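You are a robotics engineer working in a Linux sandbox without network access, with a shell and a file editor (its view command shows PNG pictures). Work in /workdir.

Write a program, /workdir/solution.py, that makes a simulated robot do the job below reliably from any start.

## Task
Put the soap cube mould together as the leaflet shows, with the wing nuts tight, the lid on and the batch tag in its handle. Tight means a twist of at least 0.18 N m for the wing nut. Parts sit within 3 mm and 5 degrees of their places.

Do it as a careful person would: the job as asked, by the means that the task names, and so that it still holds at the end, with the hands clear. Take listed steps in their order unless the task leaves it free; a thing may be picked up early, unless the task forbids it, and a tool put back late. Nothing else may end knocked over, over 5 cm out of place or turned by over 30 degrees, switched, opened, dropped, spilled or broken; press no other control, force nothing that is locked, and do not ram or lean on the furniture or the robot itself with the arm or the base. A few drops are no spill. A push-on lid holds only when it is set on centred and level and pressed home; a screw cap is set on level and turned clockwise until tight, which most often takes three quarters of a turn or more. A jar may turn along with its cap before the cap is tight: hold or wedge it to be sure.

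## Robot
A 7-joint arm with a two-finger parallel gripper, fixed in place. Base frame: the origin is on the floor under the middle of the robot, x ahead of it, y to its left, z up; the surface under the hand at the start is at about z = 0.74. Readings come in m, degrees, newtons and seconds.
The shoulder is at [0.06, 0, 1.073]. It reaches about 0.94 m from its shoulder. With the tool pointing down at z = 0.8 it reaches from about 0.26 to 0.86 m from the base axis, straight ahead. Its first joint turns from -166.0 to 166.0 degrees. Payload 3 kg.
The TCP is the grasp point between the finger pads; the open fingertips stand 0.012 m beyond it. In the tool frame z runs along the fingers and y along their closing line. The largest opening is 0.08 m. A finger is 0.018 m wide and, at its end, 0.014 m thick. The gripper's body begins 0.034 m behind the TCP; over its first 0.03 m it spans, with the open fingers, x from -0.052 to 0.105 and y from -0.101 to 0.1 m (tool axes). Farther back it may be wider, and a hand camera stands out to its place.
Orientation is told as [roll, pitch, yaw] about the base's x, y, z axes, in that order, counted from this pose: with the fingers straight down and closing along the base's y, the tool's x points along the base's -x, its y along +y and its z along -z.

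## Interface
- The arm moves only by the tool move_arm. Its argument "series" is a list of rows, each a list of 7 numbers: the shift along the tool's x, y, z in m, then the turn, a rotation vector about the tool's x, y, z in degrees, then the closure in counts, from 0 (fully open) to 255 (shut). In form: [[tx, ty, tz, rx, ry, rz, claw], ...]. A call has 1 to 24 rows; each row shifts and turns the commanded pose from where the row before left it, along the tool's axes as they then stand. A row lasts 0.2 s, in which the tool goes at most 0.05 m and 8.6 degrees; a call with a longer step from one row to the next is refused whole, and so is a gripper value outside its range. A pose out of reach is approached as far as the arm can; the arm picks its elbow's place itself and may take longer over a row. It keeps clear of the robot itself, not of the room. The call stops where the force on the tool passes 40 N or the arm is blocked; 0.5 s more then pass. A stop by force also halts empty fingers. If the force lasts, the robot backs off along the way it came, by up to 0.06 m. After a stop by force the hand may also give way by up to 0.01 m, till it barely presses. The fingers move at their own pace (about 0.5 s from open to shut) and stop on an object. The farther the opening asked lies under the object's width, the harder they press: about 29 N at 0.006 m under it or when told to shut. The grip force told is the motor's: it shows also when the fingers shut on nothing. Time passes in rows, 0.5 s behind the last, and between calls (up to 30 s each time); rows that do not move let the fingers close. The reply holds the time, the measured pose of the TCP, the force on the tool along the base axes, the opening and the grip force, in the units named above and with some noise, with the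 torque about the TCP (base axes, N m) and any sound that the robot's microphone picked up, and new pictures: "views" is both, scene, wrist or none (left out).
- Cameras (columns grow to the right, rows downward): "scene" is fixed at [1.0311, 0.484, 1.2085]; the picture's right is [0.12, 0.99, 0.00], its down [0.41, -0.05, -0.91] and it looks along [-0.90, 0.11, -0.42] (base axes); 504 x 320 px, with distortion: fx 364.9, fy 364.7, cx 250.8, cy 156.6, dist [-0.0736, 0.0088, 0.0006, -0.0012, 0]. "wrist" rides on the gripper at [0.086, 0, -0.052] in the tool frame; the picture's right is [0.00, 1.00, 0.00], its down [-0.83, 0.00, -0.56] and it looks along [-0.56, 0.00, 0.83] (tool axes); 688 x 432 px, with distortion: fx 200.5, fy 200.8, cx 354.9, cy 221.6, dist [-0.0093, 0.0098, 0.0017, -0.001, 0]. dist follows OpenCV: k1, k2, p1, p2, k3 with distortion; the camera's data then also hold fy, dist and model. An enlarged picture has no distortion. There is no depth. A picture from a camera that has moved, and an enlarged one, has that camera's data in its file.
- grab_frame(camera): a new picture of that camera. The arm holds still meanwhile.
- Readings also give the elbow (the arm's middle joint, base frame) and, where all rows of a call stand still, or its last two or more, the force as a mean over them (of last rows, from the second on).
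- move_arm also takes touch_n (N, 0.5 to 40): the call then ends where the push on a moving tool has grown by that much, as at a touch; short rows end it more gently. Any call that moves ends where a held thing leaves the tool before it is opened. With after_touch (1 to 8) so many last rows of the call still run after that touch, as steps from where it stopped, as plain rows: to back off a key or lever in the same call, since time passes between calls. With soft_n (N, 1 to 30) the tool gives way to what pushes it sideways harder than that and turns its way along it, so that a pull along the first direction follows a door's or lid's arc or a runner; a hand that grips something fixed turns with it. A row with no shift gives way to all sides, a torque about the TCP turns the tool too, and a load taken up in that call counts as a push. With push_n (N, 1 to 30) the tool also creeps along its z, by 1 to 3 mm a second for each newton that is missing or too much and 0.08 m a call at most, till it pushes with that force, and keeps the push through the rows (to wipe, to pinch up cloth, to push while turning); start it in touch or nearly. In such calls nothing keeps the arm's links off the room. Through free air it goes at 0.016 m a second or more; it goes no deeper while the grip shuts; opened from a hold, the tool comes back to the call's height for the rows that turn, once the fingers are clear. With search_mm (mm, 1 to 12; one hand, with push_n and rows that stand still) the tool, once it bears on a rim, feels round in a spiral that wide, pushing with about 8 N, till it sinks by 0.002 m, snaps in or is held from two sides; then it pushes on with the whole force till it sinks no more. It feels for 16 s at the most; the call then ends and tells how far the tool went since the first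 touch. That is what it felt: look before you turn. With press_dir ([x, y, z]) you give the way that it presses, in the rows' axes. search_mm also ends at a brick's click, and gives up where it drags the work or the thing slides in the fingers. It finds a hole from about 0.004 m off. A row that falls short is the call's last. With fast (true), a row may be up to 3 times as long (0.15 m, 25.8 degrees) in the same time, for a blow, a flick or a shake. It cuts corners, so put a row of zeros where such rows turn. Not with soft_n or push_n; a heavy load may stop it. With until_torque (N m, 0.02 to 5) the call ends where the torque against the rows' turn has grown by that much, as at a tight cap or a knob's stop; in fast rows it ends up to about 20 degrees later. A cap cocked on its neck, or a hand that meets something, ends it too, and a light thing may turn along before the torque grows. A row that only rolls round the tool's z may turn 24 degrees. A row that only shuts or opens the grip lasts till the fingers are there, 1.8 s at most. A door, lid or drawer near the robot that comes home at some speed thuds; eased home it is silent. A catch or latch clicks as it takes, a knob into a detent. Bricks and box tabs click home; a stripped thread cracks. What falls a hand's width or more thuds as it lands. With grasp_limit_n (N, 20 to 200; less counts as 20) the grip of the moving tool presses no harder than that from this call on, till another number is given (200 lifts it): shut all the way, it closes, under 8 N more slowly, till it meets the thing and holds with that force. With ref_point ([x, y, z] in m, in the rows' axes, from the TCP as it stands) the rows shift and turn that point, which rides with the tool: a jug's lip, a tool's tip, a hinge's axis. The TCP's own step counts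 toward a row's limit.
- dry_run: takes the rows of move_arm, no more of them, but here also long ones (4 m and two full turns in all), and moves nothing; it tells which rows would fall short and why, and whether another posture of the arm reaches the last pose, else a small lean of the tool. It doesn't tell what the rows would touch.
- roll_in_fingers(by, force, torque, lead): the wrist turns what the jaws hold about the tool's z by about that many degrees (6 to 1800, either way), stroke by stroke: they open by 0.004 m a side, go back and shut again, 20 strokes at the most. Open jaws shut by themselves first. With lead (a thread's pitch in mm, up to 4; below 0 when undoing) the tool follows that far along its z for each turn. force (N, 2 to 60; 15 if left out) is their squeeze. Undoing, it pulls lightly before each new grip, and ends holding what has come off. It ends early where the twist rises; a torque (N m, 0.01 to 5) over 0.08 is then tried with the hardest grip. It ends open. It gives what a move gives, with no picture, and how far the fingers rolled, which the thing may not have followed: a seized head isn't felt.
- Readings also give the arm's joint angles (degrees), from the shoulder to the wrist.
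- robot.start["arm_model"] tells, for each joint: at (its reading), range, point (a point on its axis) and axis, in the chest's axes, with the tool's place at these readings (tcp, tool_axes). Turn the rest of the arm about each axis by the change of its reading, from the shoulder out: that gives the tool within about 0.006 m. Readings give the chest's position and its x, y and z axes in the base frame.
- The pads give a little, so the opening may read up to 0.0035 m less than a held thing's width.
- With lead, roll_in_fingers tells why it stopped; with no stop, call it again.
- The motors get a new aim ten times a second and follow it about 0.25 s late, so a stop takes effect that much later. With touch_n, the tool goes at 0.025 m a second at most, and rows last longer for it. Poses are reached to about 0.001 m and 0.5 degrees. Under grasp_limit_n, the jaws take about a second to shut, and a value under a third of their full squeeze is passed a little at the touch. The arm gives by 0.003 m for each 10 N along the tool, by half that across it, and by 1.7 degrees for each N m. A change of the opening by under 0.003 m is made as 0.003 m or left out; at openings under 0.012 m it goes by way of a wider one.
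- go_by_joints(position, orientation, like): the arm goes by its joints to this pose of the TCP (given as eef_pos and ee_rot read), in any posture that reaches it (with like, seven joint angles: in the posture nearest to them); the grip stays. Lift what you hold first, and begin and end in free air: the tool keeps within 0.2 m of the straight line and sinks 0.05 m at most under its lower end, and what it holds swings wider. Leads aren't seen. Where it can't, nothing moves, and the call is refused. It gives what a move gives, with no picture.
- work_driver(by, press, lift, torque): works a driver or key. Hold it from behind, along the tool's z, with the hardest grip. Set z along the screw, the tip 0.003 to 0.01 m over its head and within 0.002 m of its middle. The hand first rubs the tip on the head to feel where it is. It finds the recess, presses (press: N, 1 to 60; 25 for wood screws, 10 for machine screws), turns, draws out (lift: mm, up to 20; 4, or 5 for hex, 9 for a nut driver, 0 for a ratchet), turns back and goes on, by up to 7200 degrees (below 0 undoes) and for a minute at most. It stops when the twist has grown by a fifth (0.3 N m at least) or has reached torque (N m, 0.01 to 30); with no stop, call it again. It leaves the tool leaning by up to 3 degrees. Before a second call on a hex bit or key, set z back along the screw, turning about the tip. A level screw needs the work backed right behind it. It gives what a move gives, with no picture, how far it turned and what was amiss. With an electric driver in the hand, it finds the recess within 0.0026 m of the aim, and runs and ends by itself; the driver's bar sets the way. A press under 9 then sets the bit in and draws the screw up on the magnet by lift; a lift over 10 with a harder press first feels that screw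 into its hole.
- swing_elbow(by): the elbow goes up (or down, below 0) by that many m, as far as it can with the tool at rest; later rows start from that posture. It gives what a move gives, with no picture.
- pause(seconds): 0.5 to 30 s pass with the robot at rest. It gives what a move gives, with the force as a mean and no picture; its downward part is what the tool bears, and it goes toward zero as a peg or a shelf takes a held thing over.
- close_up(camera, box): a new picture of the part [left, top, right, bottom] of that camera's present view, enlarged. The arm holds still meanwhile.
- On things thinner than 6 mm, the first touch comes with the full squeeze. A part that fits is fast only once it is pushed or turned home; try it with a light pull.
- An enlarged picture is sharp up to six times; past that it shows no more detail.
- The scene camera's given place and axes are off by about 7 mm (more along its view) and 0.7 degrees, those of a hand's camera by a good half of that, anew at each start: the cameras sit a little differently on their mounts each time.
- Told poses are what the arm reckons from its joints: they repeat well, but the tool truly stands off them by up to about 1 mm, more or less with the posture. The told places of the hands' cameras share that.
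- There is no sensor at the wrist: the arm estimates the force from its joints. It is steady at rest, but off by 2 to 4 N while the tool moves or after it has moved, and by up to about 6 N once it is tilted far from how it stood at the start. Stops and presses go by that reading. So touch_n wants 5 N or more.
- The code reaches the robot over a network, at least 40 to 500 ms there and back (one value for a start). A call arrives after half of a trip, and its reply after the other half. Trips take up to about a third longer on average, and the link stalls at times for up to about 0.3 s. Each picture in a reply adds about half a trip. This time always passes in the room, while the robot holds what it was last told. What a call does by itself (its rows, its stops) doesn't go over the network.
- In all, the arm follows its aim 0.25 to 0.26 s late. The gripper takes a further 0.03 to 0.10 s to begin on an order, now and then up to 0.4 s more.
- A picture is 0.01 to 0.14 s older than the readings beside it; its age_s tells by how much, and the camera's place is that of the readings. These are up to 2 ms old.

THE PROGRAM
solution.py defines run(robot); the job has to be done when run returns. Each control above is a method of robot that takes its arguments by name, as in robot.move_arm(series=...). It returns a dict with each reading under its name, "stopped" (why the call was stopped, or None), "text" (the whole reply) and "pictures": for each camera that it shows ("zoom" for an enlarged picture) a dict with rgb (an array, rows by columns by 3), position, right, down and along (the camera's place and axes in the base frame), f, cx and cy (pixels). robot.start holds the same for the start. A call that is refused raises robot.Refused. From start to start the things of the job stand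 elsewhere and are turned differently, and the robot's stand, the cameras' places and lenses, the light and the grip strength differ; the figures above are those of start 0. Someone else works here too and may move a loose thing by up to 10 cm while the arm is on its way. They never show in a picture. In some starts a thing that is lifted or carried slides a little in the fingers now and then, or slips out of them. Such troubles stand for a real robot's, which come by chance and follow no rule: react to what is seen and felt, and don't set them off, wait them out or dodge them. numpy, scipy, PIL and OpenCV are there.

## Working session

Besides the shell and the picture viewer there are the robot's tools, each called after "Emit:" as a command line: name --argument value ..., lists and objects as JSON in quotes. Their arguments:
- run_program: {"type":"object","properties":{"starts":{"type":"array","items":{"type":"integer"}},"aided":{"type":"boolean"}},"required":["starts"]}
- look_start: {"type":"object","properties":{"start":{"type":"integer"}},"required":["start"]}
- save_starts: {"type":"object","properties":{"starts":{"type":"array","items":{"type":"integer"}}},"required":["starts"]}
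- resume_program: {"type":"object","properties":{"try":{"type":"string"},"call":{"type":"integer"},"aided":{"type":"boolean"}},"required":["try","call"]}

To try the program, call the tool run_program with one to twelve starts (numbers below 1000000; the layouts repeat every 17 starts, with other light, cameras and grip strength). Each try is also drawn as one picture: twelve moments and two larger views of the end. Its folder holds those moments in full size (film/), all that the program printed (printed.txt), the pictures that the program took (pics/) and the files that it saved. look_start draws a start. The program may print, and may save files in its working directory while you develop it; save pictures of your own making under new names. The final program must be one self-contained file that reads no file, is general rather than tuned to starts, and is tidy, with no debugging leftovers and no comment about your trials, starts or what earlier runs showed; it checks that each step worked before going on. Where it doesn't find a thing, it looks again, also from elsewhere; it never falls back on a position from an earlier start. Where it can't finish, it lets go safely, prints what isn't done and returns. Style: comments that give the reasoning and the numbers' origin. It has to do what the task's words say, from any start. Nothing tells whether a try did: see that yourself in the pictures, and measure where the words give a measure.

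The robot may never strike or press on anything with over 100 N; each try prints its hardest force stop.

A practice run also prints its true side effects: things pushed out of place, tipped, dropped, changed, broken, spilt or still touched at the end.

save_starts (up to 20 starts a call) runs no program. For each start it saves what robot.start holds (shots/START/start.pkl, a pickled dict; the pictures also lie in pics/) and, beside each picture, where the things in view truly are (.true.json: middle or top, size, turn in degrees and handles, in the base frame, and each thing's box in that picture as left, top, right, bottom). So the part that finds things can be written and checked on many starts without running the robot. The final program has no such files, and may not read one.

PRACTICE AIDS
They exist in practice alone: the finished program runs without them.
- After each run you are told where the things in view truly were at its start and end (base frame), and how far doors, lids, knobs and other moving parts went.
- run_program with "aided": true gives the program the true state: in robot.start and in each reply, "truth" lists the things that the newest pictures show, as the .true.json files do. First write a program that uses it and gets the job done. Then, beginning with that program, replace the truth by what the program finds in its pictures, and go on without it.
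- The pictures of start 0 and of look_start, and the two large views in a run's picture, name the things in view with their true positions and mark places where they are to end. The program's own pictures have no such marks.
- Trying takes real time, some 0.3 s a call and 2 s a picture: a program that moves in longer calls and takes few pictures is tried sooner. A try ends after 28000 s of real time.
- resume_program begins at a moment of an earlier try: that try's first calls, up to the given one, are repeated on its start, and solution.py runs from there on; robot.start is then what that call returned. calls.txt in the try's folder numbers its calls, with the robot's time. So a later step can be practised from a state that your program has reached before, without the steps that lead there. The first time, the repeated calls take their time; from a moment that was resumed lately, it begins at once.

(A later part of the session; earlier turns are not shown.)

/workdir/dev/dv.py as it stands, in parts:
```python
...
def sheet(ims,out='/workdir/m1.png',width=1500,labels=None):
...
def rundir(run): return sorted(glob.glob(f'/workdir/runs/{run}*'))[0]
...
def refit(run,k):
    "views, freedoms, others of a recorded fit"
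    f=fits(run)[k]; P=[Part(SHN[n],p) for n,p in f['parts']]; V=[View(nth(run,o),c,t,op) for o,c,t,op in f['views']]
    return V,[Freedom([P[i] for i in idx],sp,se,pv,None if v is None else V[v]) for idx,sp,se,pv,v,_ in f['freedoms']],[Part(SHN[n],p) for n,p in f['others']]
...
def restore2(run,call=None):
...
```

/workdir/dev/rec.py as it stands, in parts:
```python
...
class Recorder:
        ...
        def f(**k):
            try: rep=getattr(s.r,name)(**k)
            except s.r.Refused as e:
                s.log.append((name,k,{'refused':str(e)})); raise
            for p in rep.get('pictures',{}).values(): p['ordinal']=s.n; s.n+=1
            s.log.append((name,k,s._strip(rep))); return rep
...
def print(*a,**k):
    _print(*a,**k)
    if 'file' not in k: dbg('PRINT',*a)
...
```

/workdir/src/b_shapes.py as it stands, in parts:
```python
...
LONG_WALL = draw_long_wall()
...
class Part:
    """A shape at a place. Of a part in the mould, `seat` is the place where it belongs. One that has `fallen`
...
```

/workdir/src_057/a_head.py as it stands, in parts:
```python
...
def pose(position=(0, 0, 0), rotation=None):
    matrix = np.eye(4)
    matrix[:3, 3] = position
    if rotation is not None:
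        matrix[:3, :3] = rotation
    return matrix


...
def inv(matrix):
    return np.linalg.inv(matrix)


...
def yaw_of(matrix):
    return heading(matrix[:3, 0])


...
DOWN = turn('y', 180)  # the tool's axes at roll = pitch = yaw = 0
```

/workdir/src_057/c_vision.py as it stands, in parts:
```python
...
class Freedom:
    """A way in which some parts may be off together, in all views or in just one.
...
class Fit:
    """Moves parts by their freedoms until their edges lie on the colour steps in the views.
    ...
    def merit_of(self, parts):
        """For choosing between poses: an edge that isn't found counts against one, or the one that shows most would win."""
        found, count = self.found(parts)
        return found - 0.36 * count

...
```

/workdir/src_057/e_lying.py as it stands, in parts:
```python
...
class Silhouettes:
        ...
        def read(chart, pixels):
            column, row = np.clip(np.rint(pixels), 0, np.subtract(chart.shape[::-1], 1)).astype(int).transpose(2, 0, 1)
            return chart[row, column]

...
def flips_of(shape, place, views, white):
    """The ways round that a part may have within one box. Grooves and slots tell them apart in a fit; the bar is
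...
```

```bash
cd /workdir && for s in 16 9 7 10; do echo == $s; grep  "measured long\|  top\|=====\|set down\|PRINT\|stopped: .*limit\|stopped: .*short\|in seat.* 0.[789]" runs/061_start$s/dbg.txt | grep -v "make room\|injected" | sed 's/near \[[^]]*\]//' | awk '!/measured/ || $NF>0.6' | cut -c1-140 | head -22; done
```

```text
== 16
[52|34] ===== long wall grasp 0 0 0 45.0 yaw 177 way 0.0  t 105.1
[105|115]   measured long wall  at [-14.81 654.9  790.37] tilt 2.49 yaw -178.24 fallen True 0.83
[105|115] ===== long wall grasp 0 0 0 45.0 yaw -178 way 0.0 fallen t 192.2
[135|125]   in seat [ 0.57 -0.06  0.43  0.08 -0.01  0.02] 0.86
[135|125] ===== long wall grasp 0 0 0 45.0 yaw 170 way 0.0  t 251.7
[159|138]   in seat [-0.88  0.89 12.82 -1.47 -0.13  0.23] 0.39
[187|212]   top 1.0 1.0
[187|212]   measured long wall  at [ 10.76 519.35 769.14] tilt 90.41 yaw -9.34 fallen True 0.93
[187|212] ===== lay out long wall on face True stays True grasp 0 0 0 17.0 yaw 171
[200|212]   set down [-0.05  0.22 13.86  0.2  -0.1  -0.08] [-0.4  0.6 -0.9] 50.0
[216|277]   top 1.0 1.0
[216|277]   measured long wall  at [727.97 407.31 750.63] tilt 90.0 yaw 15.55 fallen True 0.93
[216|277] ===== long wall grasp -18 0 -2 45.0 yaw 16 way 0.0 fallen t 422.1
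[249|287]   in seat [-0.39 -0.57  0.66 -0.29  0.01 -0.  ] 0.9
[249|287] PRINT real s 527 cpu 108
== 9
[52|34] ===== long wall grasp 0 0 0 45.0 yaw 135 way 0.0  t 100.3
[108|127]   top 1.0 1.0
[108|127]   measured long wall  at [210.2  712.85 773.31] tilt 89.09 yaw -31.58 fallen True 0.85
[108|127] ===== lay out long wall on face True stays True grasp 25 0 0 17.0 yaw 148
[121|127]   set down [ 0.4  -0.52 15.73  0.1   0.1  -0.08] [ 0.7 -0.4  0.3] 49.9
[137|192]   top 1.0 1.0
[137|192]   measured long wall  at [591.64  51.45 751.03] tilt 89.79 yaw -30.07 fallen True 0.87
[137|192] ===== long wall grasp -12 0 0 45.0 yaw -30 way 0.0 fallen t 272.6
[170|202]   in seat [-0.08 -0.27  0.35  0.16 -0.01 -0.01] 0.9
[170|202] ===== long wall grasp 0 0 0 45.0 yaw 136 way 0.0  t 336.4
[222|315]   top -1.0 1.0
[222|315]   measured long wall  at [192.46 652.19 760.24] tilt 89.41 yaw 134.94 fallen True 0.84
[222|315] ===== lay out long wall on face True stays True grasp -25 4 2 17.0 yaw 135
[235|315]   set down [ 1.27 -0.59 14.78  0.21  0.    0.12] [-1.2 -0.9  0.9] 50.1
[251|382]   top 1.0 1.0
[251|382]   measured long wall  at [591.16  51.22 750.7 ] tilt 90.09 yaw -30.09 fallen True 0.87
[251|382] ===== long wall grasp -6 0 0 45.0 yaw -30 way 0.0 fallen t 499.3
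[256|382] PRINT the fingers met something beside the long wall; looking again
[326|710]   top -0.98 -0.63
[326|710]   measured long wall  at [481.07 714.28 766.31] tilt 128.6 yaw -39.11 fallen True 0.7
[326|710] PRINT the hand finds no room at the long wall; looking again
[392|1020]   top -0.98 -0.63
== 7
[54|34] ===== long wall grasp -6 0 0 45.0 yaw 178 way 0.0  t 117.8
[107|115]   measured long wall  at [-52.77 704.12 775.63] tilt 89.5 yaw -169.58 fallen True 0.84
[107|115] ===== lay out long wall on face True stays True grasp 0 0 0 17.0 yaw -170
[119|115]   set down [-0.08 -0.2  16.22  0.1  -0.1   0.17] [-0.3 -1.5  4.5] 50.0
[132|168]   measured long wall  at [646.66 456.65 749.61] tilt 90.25 yaw -165.07 fallen True 0.83
[132|168] ===== lay out long wall on face True stays True grasp 0 0 0 17.0 yaw -165
[144|168]   set down [ 0.09 -0.05 16.12 -0.    0.1   0.17] [-0.5 -1.8  0.8] 50.0
[157|221]   measured long wall  at [646.05 456.15 750.2 ] tilt 90.01 yaw -165.08 fallen True 0.83
[157|221] ===== lay out long wall on face True stays True grasp 0 0 0 17.0 yaw -165
[169|221]   set down [ 0.06  0.05 16.32  0.1   0.1   0.07] [ 1.6 -0.1  2.4] 50.0
[182|286]   measured long wall  at [646.42 455.89 749.79] tilt 90.08 yaw -165.01 fallen True 0.84
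[182|286] ===== lay out long wall on face True stays True grasp 0 0 0 17.0 yaw -165
[194|286]   set down [ 0.19 -0.43 16.22 -0.   -0.2  -0.03] [ 0.2 -2.7  0.5] 50.0
[207|339]   measured long wall  at [646.52 456.6  749.74] tilt 90.19 yaw -164.88 fallen True 0.83
[207|339] PRINT no grasp on the long wall serves at its seat; looking again
[279|676] ===== drag long wall by [84.99 22.8   0.  ] lean 0.0 yaw 0.0 at [-0.06  0.5  32.29]
[284|676]    stopped: stopped in row 11: the force on the tool passed its limit at 45 N (the [-0.5 -1.4  0. ] [ 0.03 -0.14 -0.09] 0.0
[296|739] PRINT the long wall is not where it was moved to; looking again
[384|1147]   top 1.0 0.85
[384|1147]   measured long wall  at [158.77 867.52 761.82] tilt 123.44 yaw -2.36 fallen True 0.68
[384|1147] PRINT GAVE UP long wall the hand finds no room at the long wall
[385|1147] ===== long wall grasp 0 0 0 45.0 yaw 178 way 0.0  t 1049.0
== 10
[51|34] ===== long wall grasp 0 0 0 45.0 yaw -180 way 0.0  t 105.1
[76|47]   in seat [-0.6   0.79 68.31 -1.24 -1.01 -0.06] 0.32
[107|109]   top 1.0 1.0
[107|109]   measured long wall  at [-123.13  603.47  770.2 ] tilt 90.36 yaw 6.73 fallen True 0.85
[107|109] ===== lay out long wall on face True stays True grasp 25 0 2 17.0 yaw -173
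[120|109]   set down [ 0.59  0.11 15.85  0.    0.1  -0.05] [-1.1 -2.7  2.7] 49.9
[136|174]   top 1.0 1.0
[136|174]   measured long wall  at [669.87 456.7  751.49] tilt 90.43 yaw 14.82 fallen True 0.87
[136|174] ===== long wall grasp -30 -8 -2 45.0 yaw 7 way 0.0 fallen t 285.2
[164|182]   in seat [-0.23  0.44  0.38  0.01 -0.02 -0.03] 0.89
[164|182] ===== long wall grasp 0 0 0 45.0 yaw -157 way 0.0  t 342.2
[213|291]   measured long wall  at [-63.66 573.4  771.45] tilt 81.66 yaw 20.31 fallen True 0.89
[213|291] ===== lay out long wall on face True stays True grasp 0 0 0 17.0 yaw 20
[225|291]   set down [ 0.67 -0.42 16.15 -0.    0.1   0.15] [-0.1 -2.   2.9] 49.9
[238|344]   measured long wall  at [669.62 456.74 751.52] tilt 90.16 yaw -165.39 fallen True 0.87
[238|344] ===== long wall grasp 18 4 -2 45.0 yaw 11 way 0.0 fallen t 498.1
[270|354]   in seat [ 0.33 -0.38  0.57 -0.3  -0.01  0.04] 0.87
[270|354] PRINT real s 588 cpu 128
```

```bash
cd /workdir && cat > dev/t71.py <<'E'
exec(open('/workdir/dev/dv.py').read())
run='061_start9'; arm,bench,L=restore2(run,250); T=inv(bench.table.place)
def tl(r): return pose(r['eef_pos'], Rotation.from_euler('xyz', r['ee_rot'], degrees=True).as_matrix()) @ DOWN
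for i in list(range(138,145))+list(range(252,258)):
    n,k,r=L[i]
    if 'eef_pos' in r: t=T@tl(r); print(i,n,(t[:3,3]*1e3).round(1),'z',t[:3,2].round(2),'x',t[:3,0].round(2),np.round(r['wrist_force'],1),round(r['gripper_width']*1e3),(r['stopped'] or '')[:50])
print(grep:=[l for l in open(rundir(run)+'/dbg.txt') if 'table edge' in l])
def dbg(*a): pass
V,F,O=refit('061_start16',115)
if len(F[0].parts)>1: V,F,O=refit('061_start16',114)
fit=Fit(V,F,O); out=[]; ims=[]
for pl in flips_of(LONG_WALL,fit.place,V,None):
    sp=np.r_[np.full(3,.004),np.degrees(.004/LONG_WALL.radii)]
    for _ in range(2): f=Fit(V,[Freedom([Part(LONG_WALL,pl)],sp,None,pl@LONG_WALL.middle)],O); pl=f.place
    out.append((round(pl[2,2]),round(yaw_of(pl)),round(float(f.merit_of(f.parts)),1),round(float(f.support),2)))
print(out)
V2,F2,O2=refit('061_start16',125)
sheet([cv2.resize(np.clip(v.rgb*1.1,0,255).astype(np.uint8),None,fx=1.05,fy=1.05) for v in (V[1],V[0])]+[cv2.resize(np.clip(v.rgb*1.1,0,255).astype(np.uint8),(722,454)) for v in V2])
E
python3 dev/t71.py
```

```text
138 move_arm [111.6 -94.6 209.4] z [-0.  0. -1.] x [ 0.26 -0.97 -0.  ] [-0.3 -0.8 -1.1] 80 
139 go_by_joints [ 86.8 -41.2 310. ] z [-0.26  0.97 -0.  ] x [-0.97 -0.26 -0.  ] [2.3 1.6 0.9] 80 
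140 move_arm [ 86.8 -41.  309.4] z [-0.26  0.97 -0.01] x [-0.97 -0.26 -0.  ] [2.7 1.9 1.1] 80 
141 move_arm [ 86.8 -41.  309.4] z [-0.26  0.97 -0.01] x [-0.97 -0.26 -0.  ] [2.8 1.8 1. ] 32 
142 move_arm [ 86.7 -41.3  10.7] z [-0.26  0.97 -0.  ] x [-0.97 -0.26 -0.  ] [3.1 1.9 2.2] 32 
143 move_arm [ 80.3 -16.3  10.4] z [-0.26  0.97 -0.  ] x [-0.97 -0.26 -0.  ] [ 1.7 -0.7  2.5] 32 
144 move_arm [ 80.5 -16.4  10.3] z [-0.26  0.97 -0.  ] x [-0.97 -0.26 -0.  ] [ 1.9 -0.7  2.6] 20 
252 move_arm [111.3 -95.1 208.9] z [-0.  0. -1.] x [ 0.26 -0.97 -0.  ] [-0.3 -1.8 -1. ] 80 
253 go_by_joints [ 92.9 -40.  309.1] z [-0.26  0.97  0.  ] x [-0.97 -0.26 -0.  ] [2.  1.9 0.9] 80 
254 move_arm [ 92.7 -40.  309. ] z [-0.26  0.97  0.  ] x [-0.97 -0.26 -0.  ] [2.  1.8 0.9] 80 
255 move_arm [ 92.7 -40.  309. ] z [-0.26  0.97  0.  ] x [-0.97 -0.26 -0.  ] [2.  1.8 0.8] 32 
256 move_arm [ 92.4 -39.6  11.8] z [-0.26  0.97  0.  ] x [-0.97 -0.26 -0.  ] [2.5 1.5 2.2] 32 stopped in row 11: the arm was blocked (forearm on
257 move_arm [ 99.6 -63.9  11.9] z [-0.26  0.97  0.  ] x [-0.97 -0.26 -0.  ] [1.5 1.6 1.3] 32 
['[38|15]   mat [-426. -178.] [428. 156.] -0.0 table edge [ 1.62 -0.13] 0.99\n']
[(-1, -178, 132.1, 0.55), (-1, 2, 152.2, 0.66), (1, -178, 145.3, 0.6), (1, 2, 124.9, 0.52)]
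```

View /workdir/m1.png

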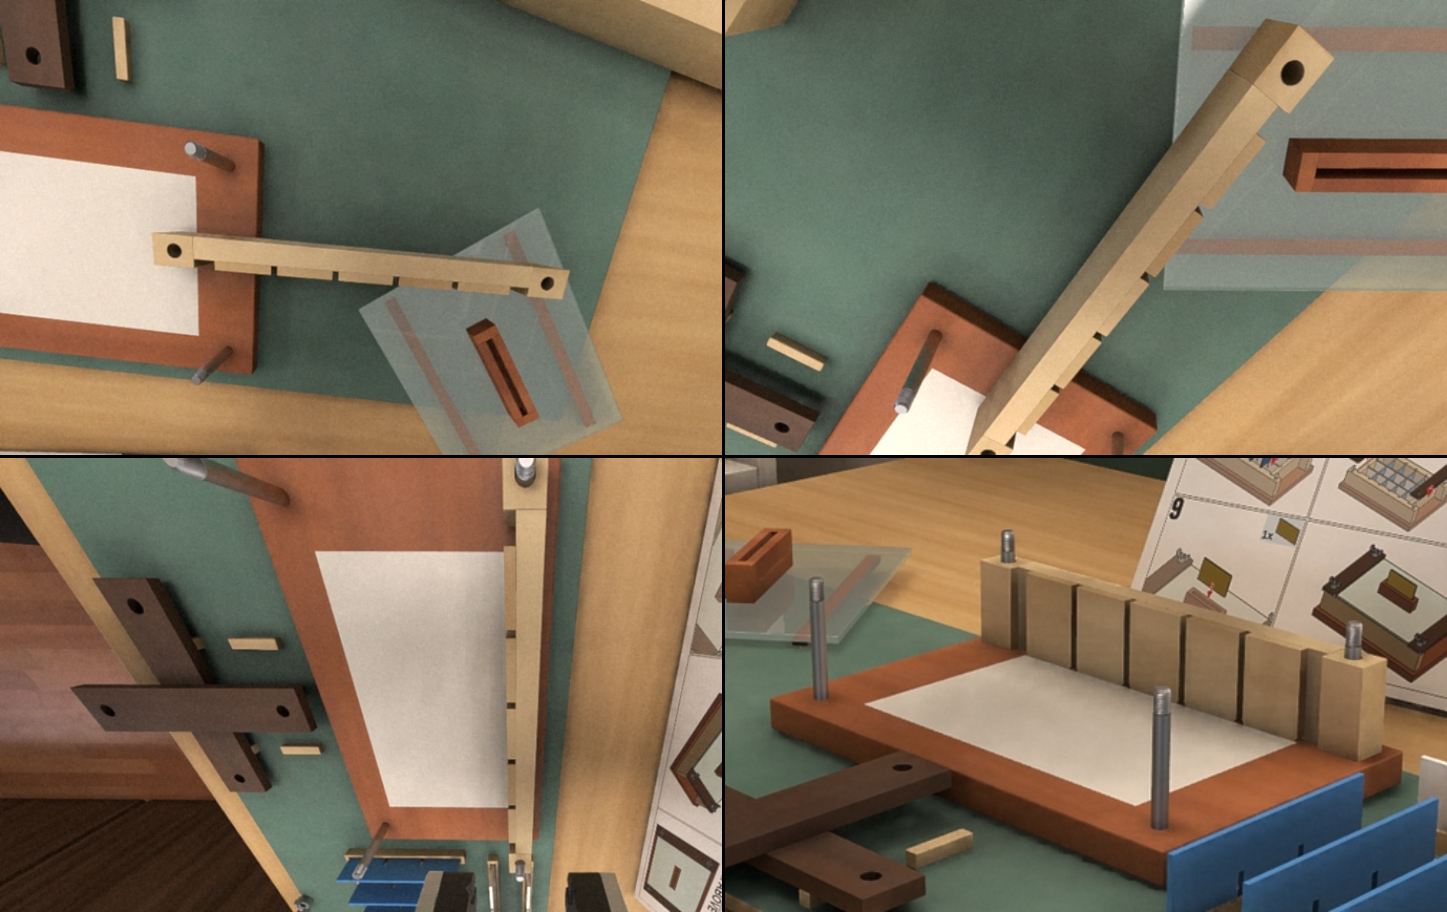

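```bash
cd /workdir && wc -l src/*.py && ls dev | tr '\n' ' '
```

```text
    99 src/a_head.py
   298 src/b_shapes.py
   296 src/c_vision.py
   257 src/d_arm.py
   213 src/e_find.py
   132 src/e_lying.py
   148 src/f_plan.py
   345 src/g_bench.py
   316 src/h_build.py
   299 src/i_nuts.py
    60 src/z_run.py
  2463 total
build.py cfg.py dims.py dv.py ev.py fl.py lib0.py log.py m0.npy meas.py p_fallen.py reach.py rec.py rep.py resume.py s011.pkl sf.py show.py spots.pkl sub.py t1.py t10.py t11.py t12.py t13.py t14.py t15.py t16.py t17.py t18.py t19.py t2.py t20.py t21.py t22.py t23.py t24.py t25.py t26.py t27.py t28.py t3.py t30.py t31.py t32.py t33.py t34.py t35.py t36.py t37.py t38.py t39.py t4.py t40.py t41.py t42.py t43.py t44.py t45.py t46.py t47.py t48.py t49.py t5.py t50.py t51.py t52.py t53.py t54.py t55.py t6.py t60.py t61.py t62.py t63.py t64.py t65.py t66.py t67.py t68.py t69.py t7.py t70.py t71.py t8.py t9.py x_aided.py x_boot.py x_coll.py x_data.py x_drift.py x_drop.py x_fly.py x_inject.py x_mast.py x_n.py x_prec.py x_side.py x_survey.py x_t.py x_t1.py x_topple.py x_twist.py x_wall.py 
```

```bash
cd /workdir && cat src/h_build.py
```

```text
# ------------------------------------------------------------------------- parts that drop into place

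class Builder:
    """Takes the parts that drop into their seats, and puts them there."""
    TOUCH = 10       # N; the force reading wanders by up to 4 N in a move
    HOME = 2.2 * MM  # the task allows 3 mm, and the height of a part's end is measured to about 0.8 mm
    # A part that catches is lifted a little and let down again, off by these (mm, mm, degrees). The arm
    # meets a pose to about 0.5 mm, which is about the play; along a thin plate the cameras can be 1.5 mm off.
    NUDGES = np.concatenate([size * np.array((
        (0, 0, 0), (0, 0, 0), (0, 0, 0), (0, 1, 0), (0, -1, 0), (1, 0, 0), (-1, 0, 0), (0, 0, 0.6), (0, 0, -0.6),
        (1, 1, 0), (-1, -1, 0), (1, -1, 0), (-1, 1, 0))) for size in ((0.7, 0.7, 0.7), (1.6, 1, 1))])
    # On the studs' ledge a part has 1.1 mm of play, twice that under it. Slid to and fro (mm along it, across it
    # and down, at 3 N a mm) it finds the way; the grip's give takes up half of such a stroke.
    ZIGZAG = ((0, 0, -1), (0, 2.5, -2), (0, -2.5, -2.5), (1.5, 2.5, -3), (1.5, -2.5, -3.5), (-1.5, 2.5, -4),
              (-1.5, -2.5, -4.5), (0, 0, -5))

    def __init__(self, arm, bench):
        self.arm, self.bench = arm, bench
        self.doubted = set()  # the kinds of part that seemed shifted, and have been searched for since

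    def put_in(self, seat, again):
        """On a second try the seat is looked at first: the part may have slipped out of the fingers over it."""
        arm, bench = self.arm, self.bench
        part = None
        if again:
            arm.travel(arm.overhead(max((bench.base @ seat.place @ way @ DOWN for way in BOTH_WAYS), key=arm.wrist_room)))
            part = self.take_home(seat, bench.see_in_seat(seat))
            if part is None:
                bench.survey()
        part = part or self.take_home(seat, self.fetch(seat))
        if part is None:
            raise Trouble(f'the {seat.shape.name} has not stayed in its seat')
        foot = standing((*part.place[:2, 3], seat.place[2, 3]), yaw_of(part.place))
        bench.built.append(Part(seat.shape, foot, seat.place))

    def take_home(self, seat, seen):
        """Grips a part that is seen to hang in its guides, and takes it the rest of the way.

        Returns it once it is home; None if there is none to be had there.
        """
        arm, bench = self.arm, self.bench
        for _ in range(4):
            if seen is None or seat.height_of(seen.place) < self.HOME:
                return seen
            part = Part(seat.shape, bench.base @ seen.place, fallen=True)
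            planned = plan(arm, part, HOLDS[seat.shape], bench.base @ bench.target(seat), BOTH_WAYS[:1], 0, bench.obstacles())
            if not planned:
                return None
            grasp, way = planned
            dbg('===== again', seat.shape.name, 'grasp', round(grasp.along * 1e3), grasp.pitch, grasp.roll, grasp.height * 1e3)
            self.close_on(part, grasp)
            if not arm.holds(grasp.width):
                arm.release()
                return None
            seen = self.insert(seat, way, *bench.see_in_hand(seat.shape, inv(grasp.tool)))
        raise Trouble(f'the {seat.shape.name} hangs in its guides')

    def fetch(self, seat):
        """Takes a part from the table to its seat. Returns what is seen in the seat afterwards."""
        bench = self.bench
        if seat.shape is LONG_WALL:
            self.make_room()
        # The fingers that reach past a bar's foot come to stand on the short wall, so it may be let go 7 mm early.
        target = raised(bench.base @ bench.target(seat), 0.007 if seat.shape is BAR else 0)

        def effort(part):
            """The upper of two goes first, then a fallen one, then one that needs no turning round, then the nearest."""
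            swing = min(abs(wrap(yaw_of(target @ way) - yaw_of(part.place))) for way in seat.ways)
            on_top = any(other.stands_over(part.middle(), 0) and other.middle()[2] < part.middle()[2] for other in like)
            return not on_top, not part.fallen, swing > 120, distance(part.place, target)

        like = [part for part in bench.loose if part.shape is seat.shape]
        if not like:
            raise Trouble(f'no {seat.shape.name} was found')
        part = min(like, key=effort)
        bench.loose.remove(part)
        moves = 0
        while not (planned := plan(self.arm, part, HOLDS[seat.shape], target, seat.ways, seat.entry, bench.obstacles())):
            moves += 1
            if moves > 4:
                raise Trouble(f'no grasp on the {seat.shape.name} serves at its seat')
            part = self.rearrange(part)
        grasp, way = planned
        dbg('=====', seat.shape.name, 'grasp', round(grasp.along * 1e3), grasp.pitch, grasp.roll, grasp.height * 1e3, 'yaw', round(tool_yaw(grasp.at(part))), 'way', yaw_of(way), 'fallen' * part.fallen, 't', self.arm.reply['t'])
        self.take(part, grasp)
        return self.insert(seat, way, *bench.bring(seat.shape, inv(grasp.tool), raised(bench.target(seat), seat.entry + 0.02) @ way))

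    def make_room(self):
        """Beside a standing wall the hand can't get down to a bar, so such a bar is first laid across the other one."""
        arm, bench = self.arm, self.bench
        walls = [Part(seat.shape, bench.base @ seat.place) for seat in WALLS_AND_DIVIDERS if seat.shape is LONG_WALL]
        bars = [part for part in bench.loose if part.shape is BAR]
        shut_in = [bar for bar in bars if not any(grasps_on(arm, bar, HOLDS[BAR], walls))]
        if len(shut_in) != 1 or len(bars) != 2:
            return
        bar, lower = shut_in[0], next(part for part in bars if part not in shut_in)
        # 7 mm off the middle, it is still well balanced, and the fingers pass the lower bar nearer to its own middle.
        target = lower.place @ shift(z=BAR_HEIGHT * MM) @ turn('z', 90) @ shift(0.007)
        bench.loose.remove(bar)
        planned = not lower.fallen and plan(arm, bar, HOLDS[BAR], target, BOTH_WAYS, 0, bench.obstacles())
        if not planned:
            bench.loose.append(self.rearrange(bar))
            return
        grasp, way = planned
        dbg('===== make room', round(grasp.along * 1e3), grasp.pitch, grasp.roll, grasp.height * 1e3)
        self.take(bar, grasp)
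        tool = target @ way @ grasp.tool
        arm.travel(raised(tool, 0.015))
        if not arm.holds(grasp.width):
            raise Trouble('a clamp bar has slipped out of the fingers')
        arm.move(raised(tool, -2 * MM), speed=0.025, touch_n=6)
        arm.release()
        bench.loose.append(Part(BAR, target @ way))

    def plan_lay_out(self, part):
        """How to take a part as it lies to the free end of the table.

        Lying on a face, it can only be pinched by its edges. It is left with its top over the table's edge, where
        the fingers get at both faces. A wall, bar or lid that is the right way up is set on its foot. Any other
        is let go leaning by 30 degrees, so that it falls on a face.
        Returns the part as a box, the grasp, the tool's pose for setting it down, and whether it is then to be slid out.
        """
        bench, shape = self.bench, part.shape
        for quarter, box, hold in boxes_of(part):
            on_face = quarter[2, 1] == 1 and shape is not BAR
            stays = on_face or quarter[2, 2] == 1 and shape not in RACKS
            yard = bench.table.place @ shift(max(0.07, box.shape.size[0] / 2 + 0.008), 0.035 if on_face else 0.09)
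            if shape is LONG_WALL:
                # There are only 0.23 m between mat and counter, so it lies askew, with one end off the table.
                yard = bench.table.place @ standing((0.086, 0.006 if on_face else 0.035, 0), 15)
            # The plan leaves 12 mm under the part, which may slide or swivel in the fingers.
            target = yard @ shift(z=0.012) @ (turn('z', 180) if stays else turn('x', -30))
            if planned := plan(self.arm, box, hold, target, BOTH_WAYS[:1] if on_face else BOTH_WAYS, 0.03, bench.obstacles()):
                grasp, way = planned
                dbg('===== lay out', shape.name, 'on face', on_face, 'stays', stays, 'grasp', round(grasp.along * 1e3), grasp.pitch, grasp.roll, grasp.height * 1e3, 'yaw', round(tool_yaw(grasp.at(box))))
                return box, grasp, target @ way @ grasp.tool, on_face and shape is not LONG_WALL
        return None

    def lay_out(self, box, grasp, setting, slide_out):
        arm, bench = self.arm, self.bench
        self.take(box, grasp, by_edges=grasp.flat)
        arm.travel(raised(setting, 0.03), setting)
        arm.move(raised(setting, -0.018), speed=0.012, touch_n=6)
        dbg('  set down', mmdeg(to_step(inv(setting) @ arm.tool)), arm.force, arm.opening * 1e3)
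        arm.release()
        if slide_out:
            # Now that it lies flat, it is pinched afresh and slid out till its middle is 5 mm from the edge.
            arm.move(raised(setting, -0.019), speed=0.006, touch_n=5)
            arm.move(raised(arm.aim, 0.5 * MM))
            arm.grip(grasp.opening, gently=True)
            dbg('  pinched', arm.opening * 1e3, arm.force, arm.tool[2, 3] * 1e3)
            arm.move(shift(*-0.03 * bench.table.place[:3, 1]) @ arm.aim, speed=0.03, rest=1)
            arm.release()
        arm.move(arm.aim @ shift(z=-0.03), speed=0.05)
        return (setting @ inv(grasp.tool))[:3, 3]

    def plan_drag(self, part):
        """The shortest slide that leaves a part level with room for a grasp, and the tool's pose for pressing on its top."""
        arm, bench, obstacles = self.arm, self.bench, self.bench.obstacles()
        _, box, hold = next(boxes_of(part))
        dip = min(part.gap_to(obstacles), 0) - 2 * MM  # as measured, it may dip into what it lies on
        top = [apply(box.place, box.shape.size * (along, 0, 1)) for along in (0, 0.2, -0.2, 0.4, -0.4)]
        presses = [standing(point, yaw) @ turn('y', lean) @ shift(-np.sign(lean) * FINGER_SIDE, 0, FINGER_END) @ DOWN
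                   for point, lean, yaw in itertools.product(top, (0, 12, -12, 24, -24, 36, -36), range(0, 360, 15))]
        presses = [tool for tool in presses if hand_clear(tool, 0, obstacles, MM) and arm.reaches(tool)]
        ways = [turn('z', yaw_of(box.place) + way)[:3, 0] for way in range(0, 360, 15)]
        safe_inset = min(0.05, bench.inset(part.middle()) - 0.004)

        @functools.lru_cache(None)
        def lying(way, steps):
            return levelled(box.moved(0.004 * steps * ways[way]), bench.grounds(), obstacles)

        @functools.lru_cache(None)
        def passes(way, steps):
            slide = 0.004 * steps * ways[way]
            return not steps or (passes(way, steps - 1) and bench.inset(part.middle() + slide) > safe_inset
                                 and (part.moved(slide).gap_to(obstacles) > dip or lying(way, steps) is not None))

        def serves(way, steps):
            return (passes(way, steps) and lying(way, steps) is not None and is_borne(lying(way, steps), obstacles)
                    and any(grasps_on(arm, lying(way, steps), hold._replace(highers=hold.highers[-1:], rolls=(0,)), obstacles)))

        for least, way in itertools.product(range(3, 48, 2), range(len(ways))) if presses else ():
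            if serves(way, least):
                # It goes up to 12 mm farther than it has to.
                steps = next(steps for steps in range(least + 3, 0, -1) if serves(way, steps))
                slides = np.outer(np.linspace(0.004, 0.004 * steps, 5), ways[way])
                for tool in presses:
                    if all(hand_clear(shift(*slide) @ tool, 0, obstacles, MM) for slide in slides) and arm.reaches(shift(*slides[-1]) @ tool):
                        dbg('===== drag', part.shape.name, 'by', slides[-1] * 1e3, 'lean', tilt_of(tool @ DOWN), 'yaw', tool_yaw(tool), 'at', apply(inv(box.place), tool[:3, 3]) * 1e3)
                        return tool, slides[-1]
        return None

    def drag(self, tool, slide):
        """Slides a part along under the shut fingers, whose rubber holds it better than the ground does."""
        arm = self.arm
        arm.travel(arm.within_reach(raised(tool, 0.07)), tool)
        arm.jaws(0)
        arm.move(raised(tool, -0.005), speed=0.015, touch_n=6)
        dbg('  on top', mmdeg(to_step(inv(tool) @ arm.tool)), arm.force)
        arm.move(shift(*slide) @ arm.aim, speed=0.04, push_n=7)
        dbg('  dragged', (arm.tool[:3, 3] - tool[:3, 3]) * 1e3, arm.force)
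        arm.aim = arm.tool
        arm.move(arm.within_reach(arm.aim @ shift(z=-0.04)), touch_n=self.TOUCH)

    def rearrange(self, part):
        """Moves a part that no grasp takes to its seat as it lies. Returns it as it is found afterwards."""
        if planned := self.plan_lay_out(part):
            spot = self.lay_out(*planned)
        elif planned := self.plan_drag(part):
            self.drag(*planned)
            spot = part.middle() + planned[1]
        else:
            raise Trouble(f'the hand finds no room at the {part.shape.name}')
        found, support = self.bench.measure(part.shape, spot)
        if support < 0.6:
            raise Trouble(f'the {part.shape.name} is not where it was moved to')
        return found

    def look_again(self, part, grasp):
        """A last look, from over everything and from beside the part: seen edge on, a plate doesn't show where it ends."""
        arm, tool = self.arm, grasp.at(part)
        lookouts = (shift(*side * part.place[:3, 1]) @ raised(tool, self.bench.mat[2, 3] + 0.13 - tool[2, 3]) for side in (-0.05, 0.05))
        arm.travel(arm.within_reach(min(lookouts, key=lambda pose: abs(arm.spare_reach(pose) - arm.EASY_SPARE))), tool)
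        arm.jaws(0.05)
        fit = fit_standing(part, [arm.look(part.corners())], self.bench.around())
        dbg('  part ', mmdeg(fit.freedoms[0].step), fit.support, fit.cross_support, len(fit.weights))
        shifted = fit.cross_support < 0.66 and part.shape not in self.doubted
        if shifted or fit.support < 0.6 or abs(wrap(yaw_of(fit.place) - yaw_of(part.place))) > 90:
            self.doubted.add(part.shape)
            raise Trouble(f'the {part.shape.name} is not where it was')
        part.place = upright(fit.place)

    def close_on(self, part, grasp, by_edges=False):
        """Grips a part. For a pinch by its edges the fingers go on by up to 4.5 mm, till they meet the ground."""
        arm, tool = self.arm, grasp.at(part)
        before = arm.within_reach(tool @ shift(z=-0.025))
        if part.fallen:
            arm.travel(arm.overhead(before), tool)
        arm.jaws(grasp.opening + (0 if grasp.flat else 0.08 * np.sin(np.radians(abs(grasp.roll)))))
        above = arm.within_reach(raised(before, 0.045))
        # The room round a fallen part is less well known, so there the whole way down ends at a touch.
        stopped = arm.move(above, before, **({'touch_n': 1.5 * self.TOUCH} if part.fallen else {}))
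        if stopped or arm.move(tool, speed=0.025, touch_n=self.TOUCH, rest=1) and distance(arm.tool, tool) > 2 * MM:
            self.bench.note_snag(tool, grasp.opening)
            raise Trouble(f'the fingers met something beside the {part.shape.name}')
        if by_edges:
            arm.move(arm.within_reach(tool @ shift(z=4.5 * MM)), speed=0.006, touch_n=5)
            dbg('  at ground', mmdeg(to_step(inv(tool) @ arm.tool)), arm.force)
        arm.grip(grasp.opening, gently=by_edges)

    def take(self, part, grasp, by_edges=False):
        """Grips a part and lifts it clear."""
        arm = self.arm
        if not part.fallen:
            self.look_again(part, grasp)
        self.close_on(part, grasp, by_edges)
        if part.fallen and any(part.moved((0, 0, z)).gap_to(self.bench.mould()) < -2 * MM for z in np.arange(0.015, 0.06, 0.004)):
            # It lies partly under a bar, and is first drawn out.
            outward = turn('z', heading(part.middle() - self.bench.base[:3, 3]))[:3, 0]
            arm.move(arm.within_reach(shift(*0.04 * outward) @ raised(arm.aim, 0.003)), touch_n=self.TOUCH)
        # A plate comes out of its rack the way that it leans.
        tool = grasp.at(part)
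        held = tool @ inv(grasp.tool)
        up = (held if part.shape in RACKS and tilt_of(held) < 20 else np.eye(4))[:3, 2]
        arm.move(arm.within_reach(shift(*0.025 * up) @ arm.aim), speed=0.04)
        dbg('  lifted', arm.opening * 1e3, arm.force, arm.torque)
        if not arm.holds(grasp.width, 3 * MM if by_edges else 0):
            raise Trouble(f'the fingers missed the {part.shape.name}')
        if abs(tool[2, 1]) > 0.5:
            # The hand is turned upright before it goes over anything.
            arm.rise()
            arm.travel(arm.within_reach(tool_pose(arm.aim[:3, 3], tool_yaw(tool))))

    def insert(self, seat, way, base, in_hand):
        """Lowers the held part into its seat and lets go. Returns what is seen in the seat then.

        A part that catches at one end swivels between the pads under less force than the arm can feel.
        So it first goes slowly a little way into its guides, and goes on once both ends are seen to be in.
        """
        arm, bench = self.arm, self.bench

        def lowest():
            """How low the part can go, if fingers that reach past its foot are to stay clear of what it will stand on."""
            return 1.2 * MM - apply(inv(in_hand), FINGER_CORNERS)[:, 2].min()

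        def tool_over(height, nudge):
            off = standing((nudge[0] * MM, nudge[1] * MM, max(height, lowest())), nudge[2])
            return base @ bench.target(seat) @ off @ way @ inv(in_hand)

        def higher_end():
            return seat.height_of(inv(base) @ arm.tool @ in_hand)

        for nudge in self.NUDGES:
            height = min(higher_end(), seat.entry)
            inside = height < seat.past + 0.003
            start = min(height + 0.003, seat.past) if inside else height + 0.003
            arm.move(arm.within_reach(tool_over(start, nudge)), speed=0.06, touch_n=2 * self.TOUCH, rest=1)
            if inside:
                # A stop takes effect 0.25 s late, so the last of the way is slow.
                if not arm.move(tool_over(0.004, nudge), speed=0.025, touch_n=self.TOUCH):
                    arm.move(tool_over(-0.003, nudge), speed=0.01, touch_n=self.TOUCH)
            elif abs(height - seat.ledge) < 0.003:
                arm.move(*(tool_over(seat.ledge + z * MM, np.add(nudge, (x, y, 0))) for x, y, z in self.ZIGZAG), speed=0.007, rest=1)
            else:
                arm.move(tool_over(seat.past, nudge), speed=0.012, touch_n=self.TOUCH)
            base, in_hand = bench.see_in_hand(seat.shape, in_hand)
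            dbg('  down ', nudge, mmdeg(to_step(inv(base @ bench.target(seat) @ way) @ arm.tool @ in_hand)), arm.force, 'lowest', lowest() * 1e3)
            if higher_end() < max(lowest(), 0) + self.HOME:
                arm.release()
                arm.move(arm.within_reach(raised(arm.aim, 0.03)), arm.overhead(arm.aim), rest=1)
                return bench.see_in_seat(seat)
        arm.move(arm.within_reach(raised(arm.aim, seat.entry + 0.01 - higher_end())), speed=0.05)
        raise Trouble(f'the {seat.shape.name} would not go in')
```

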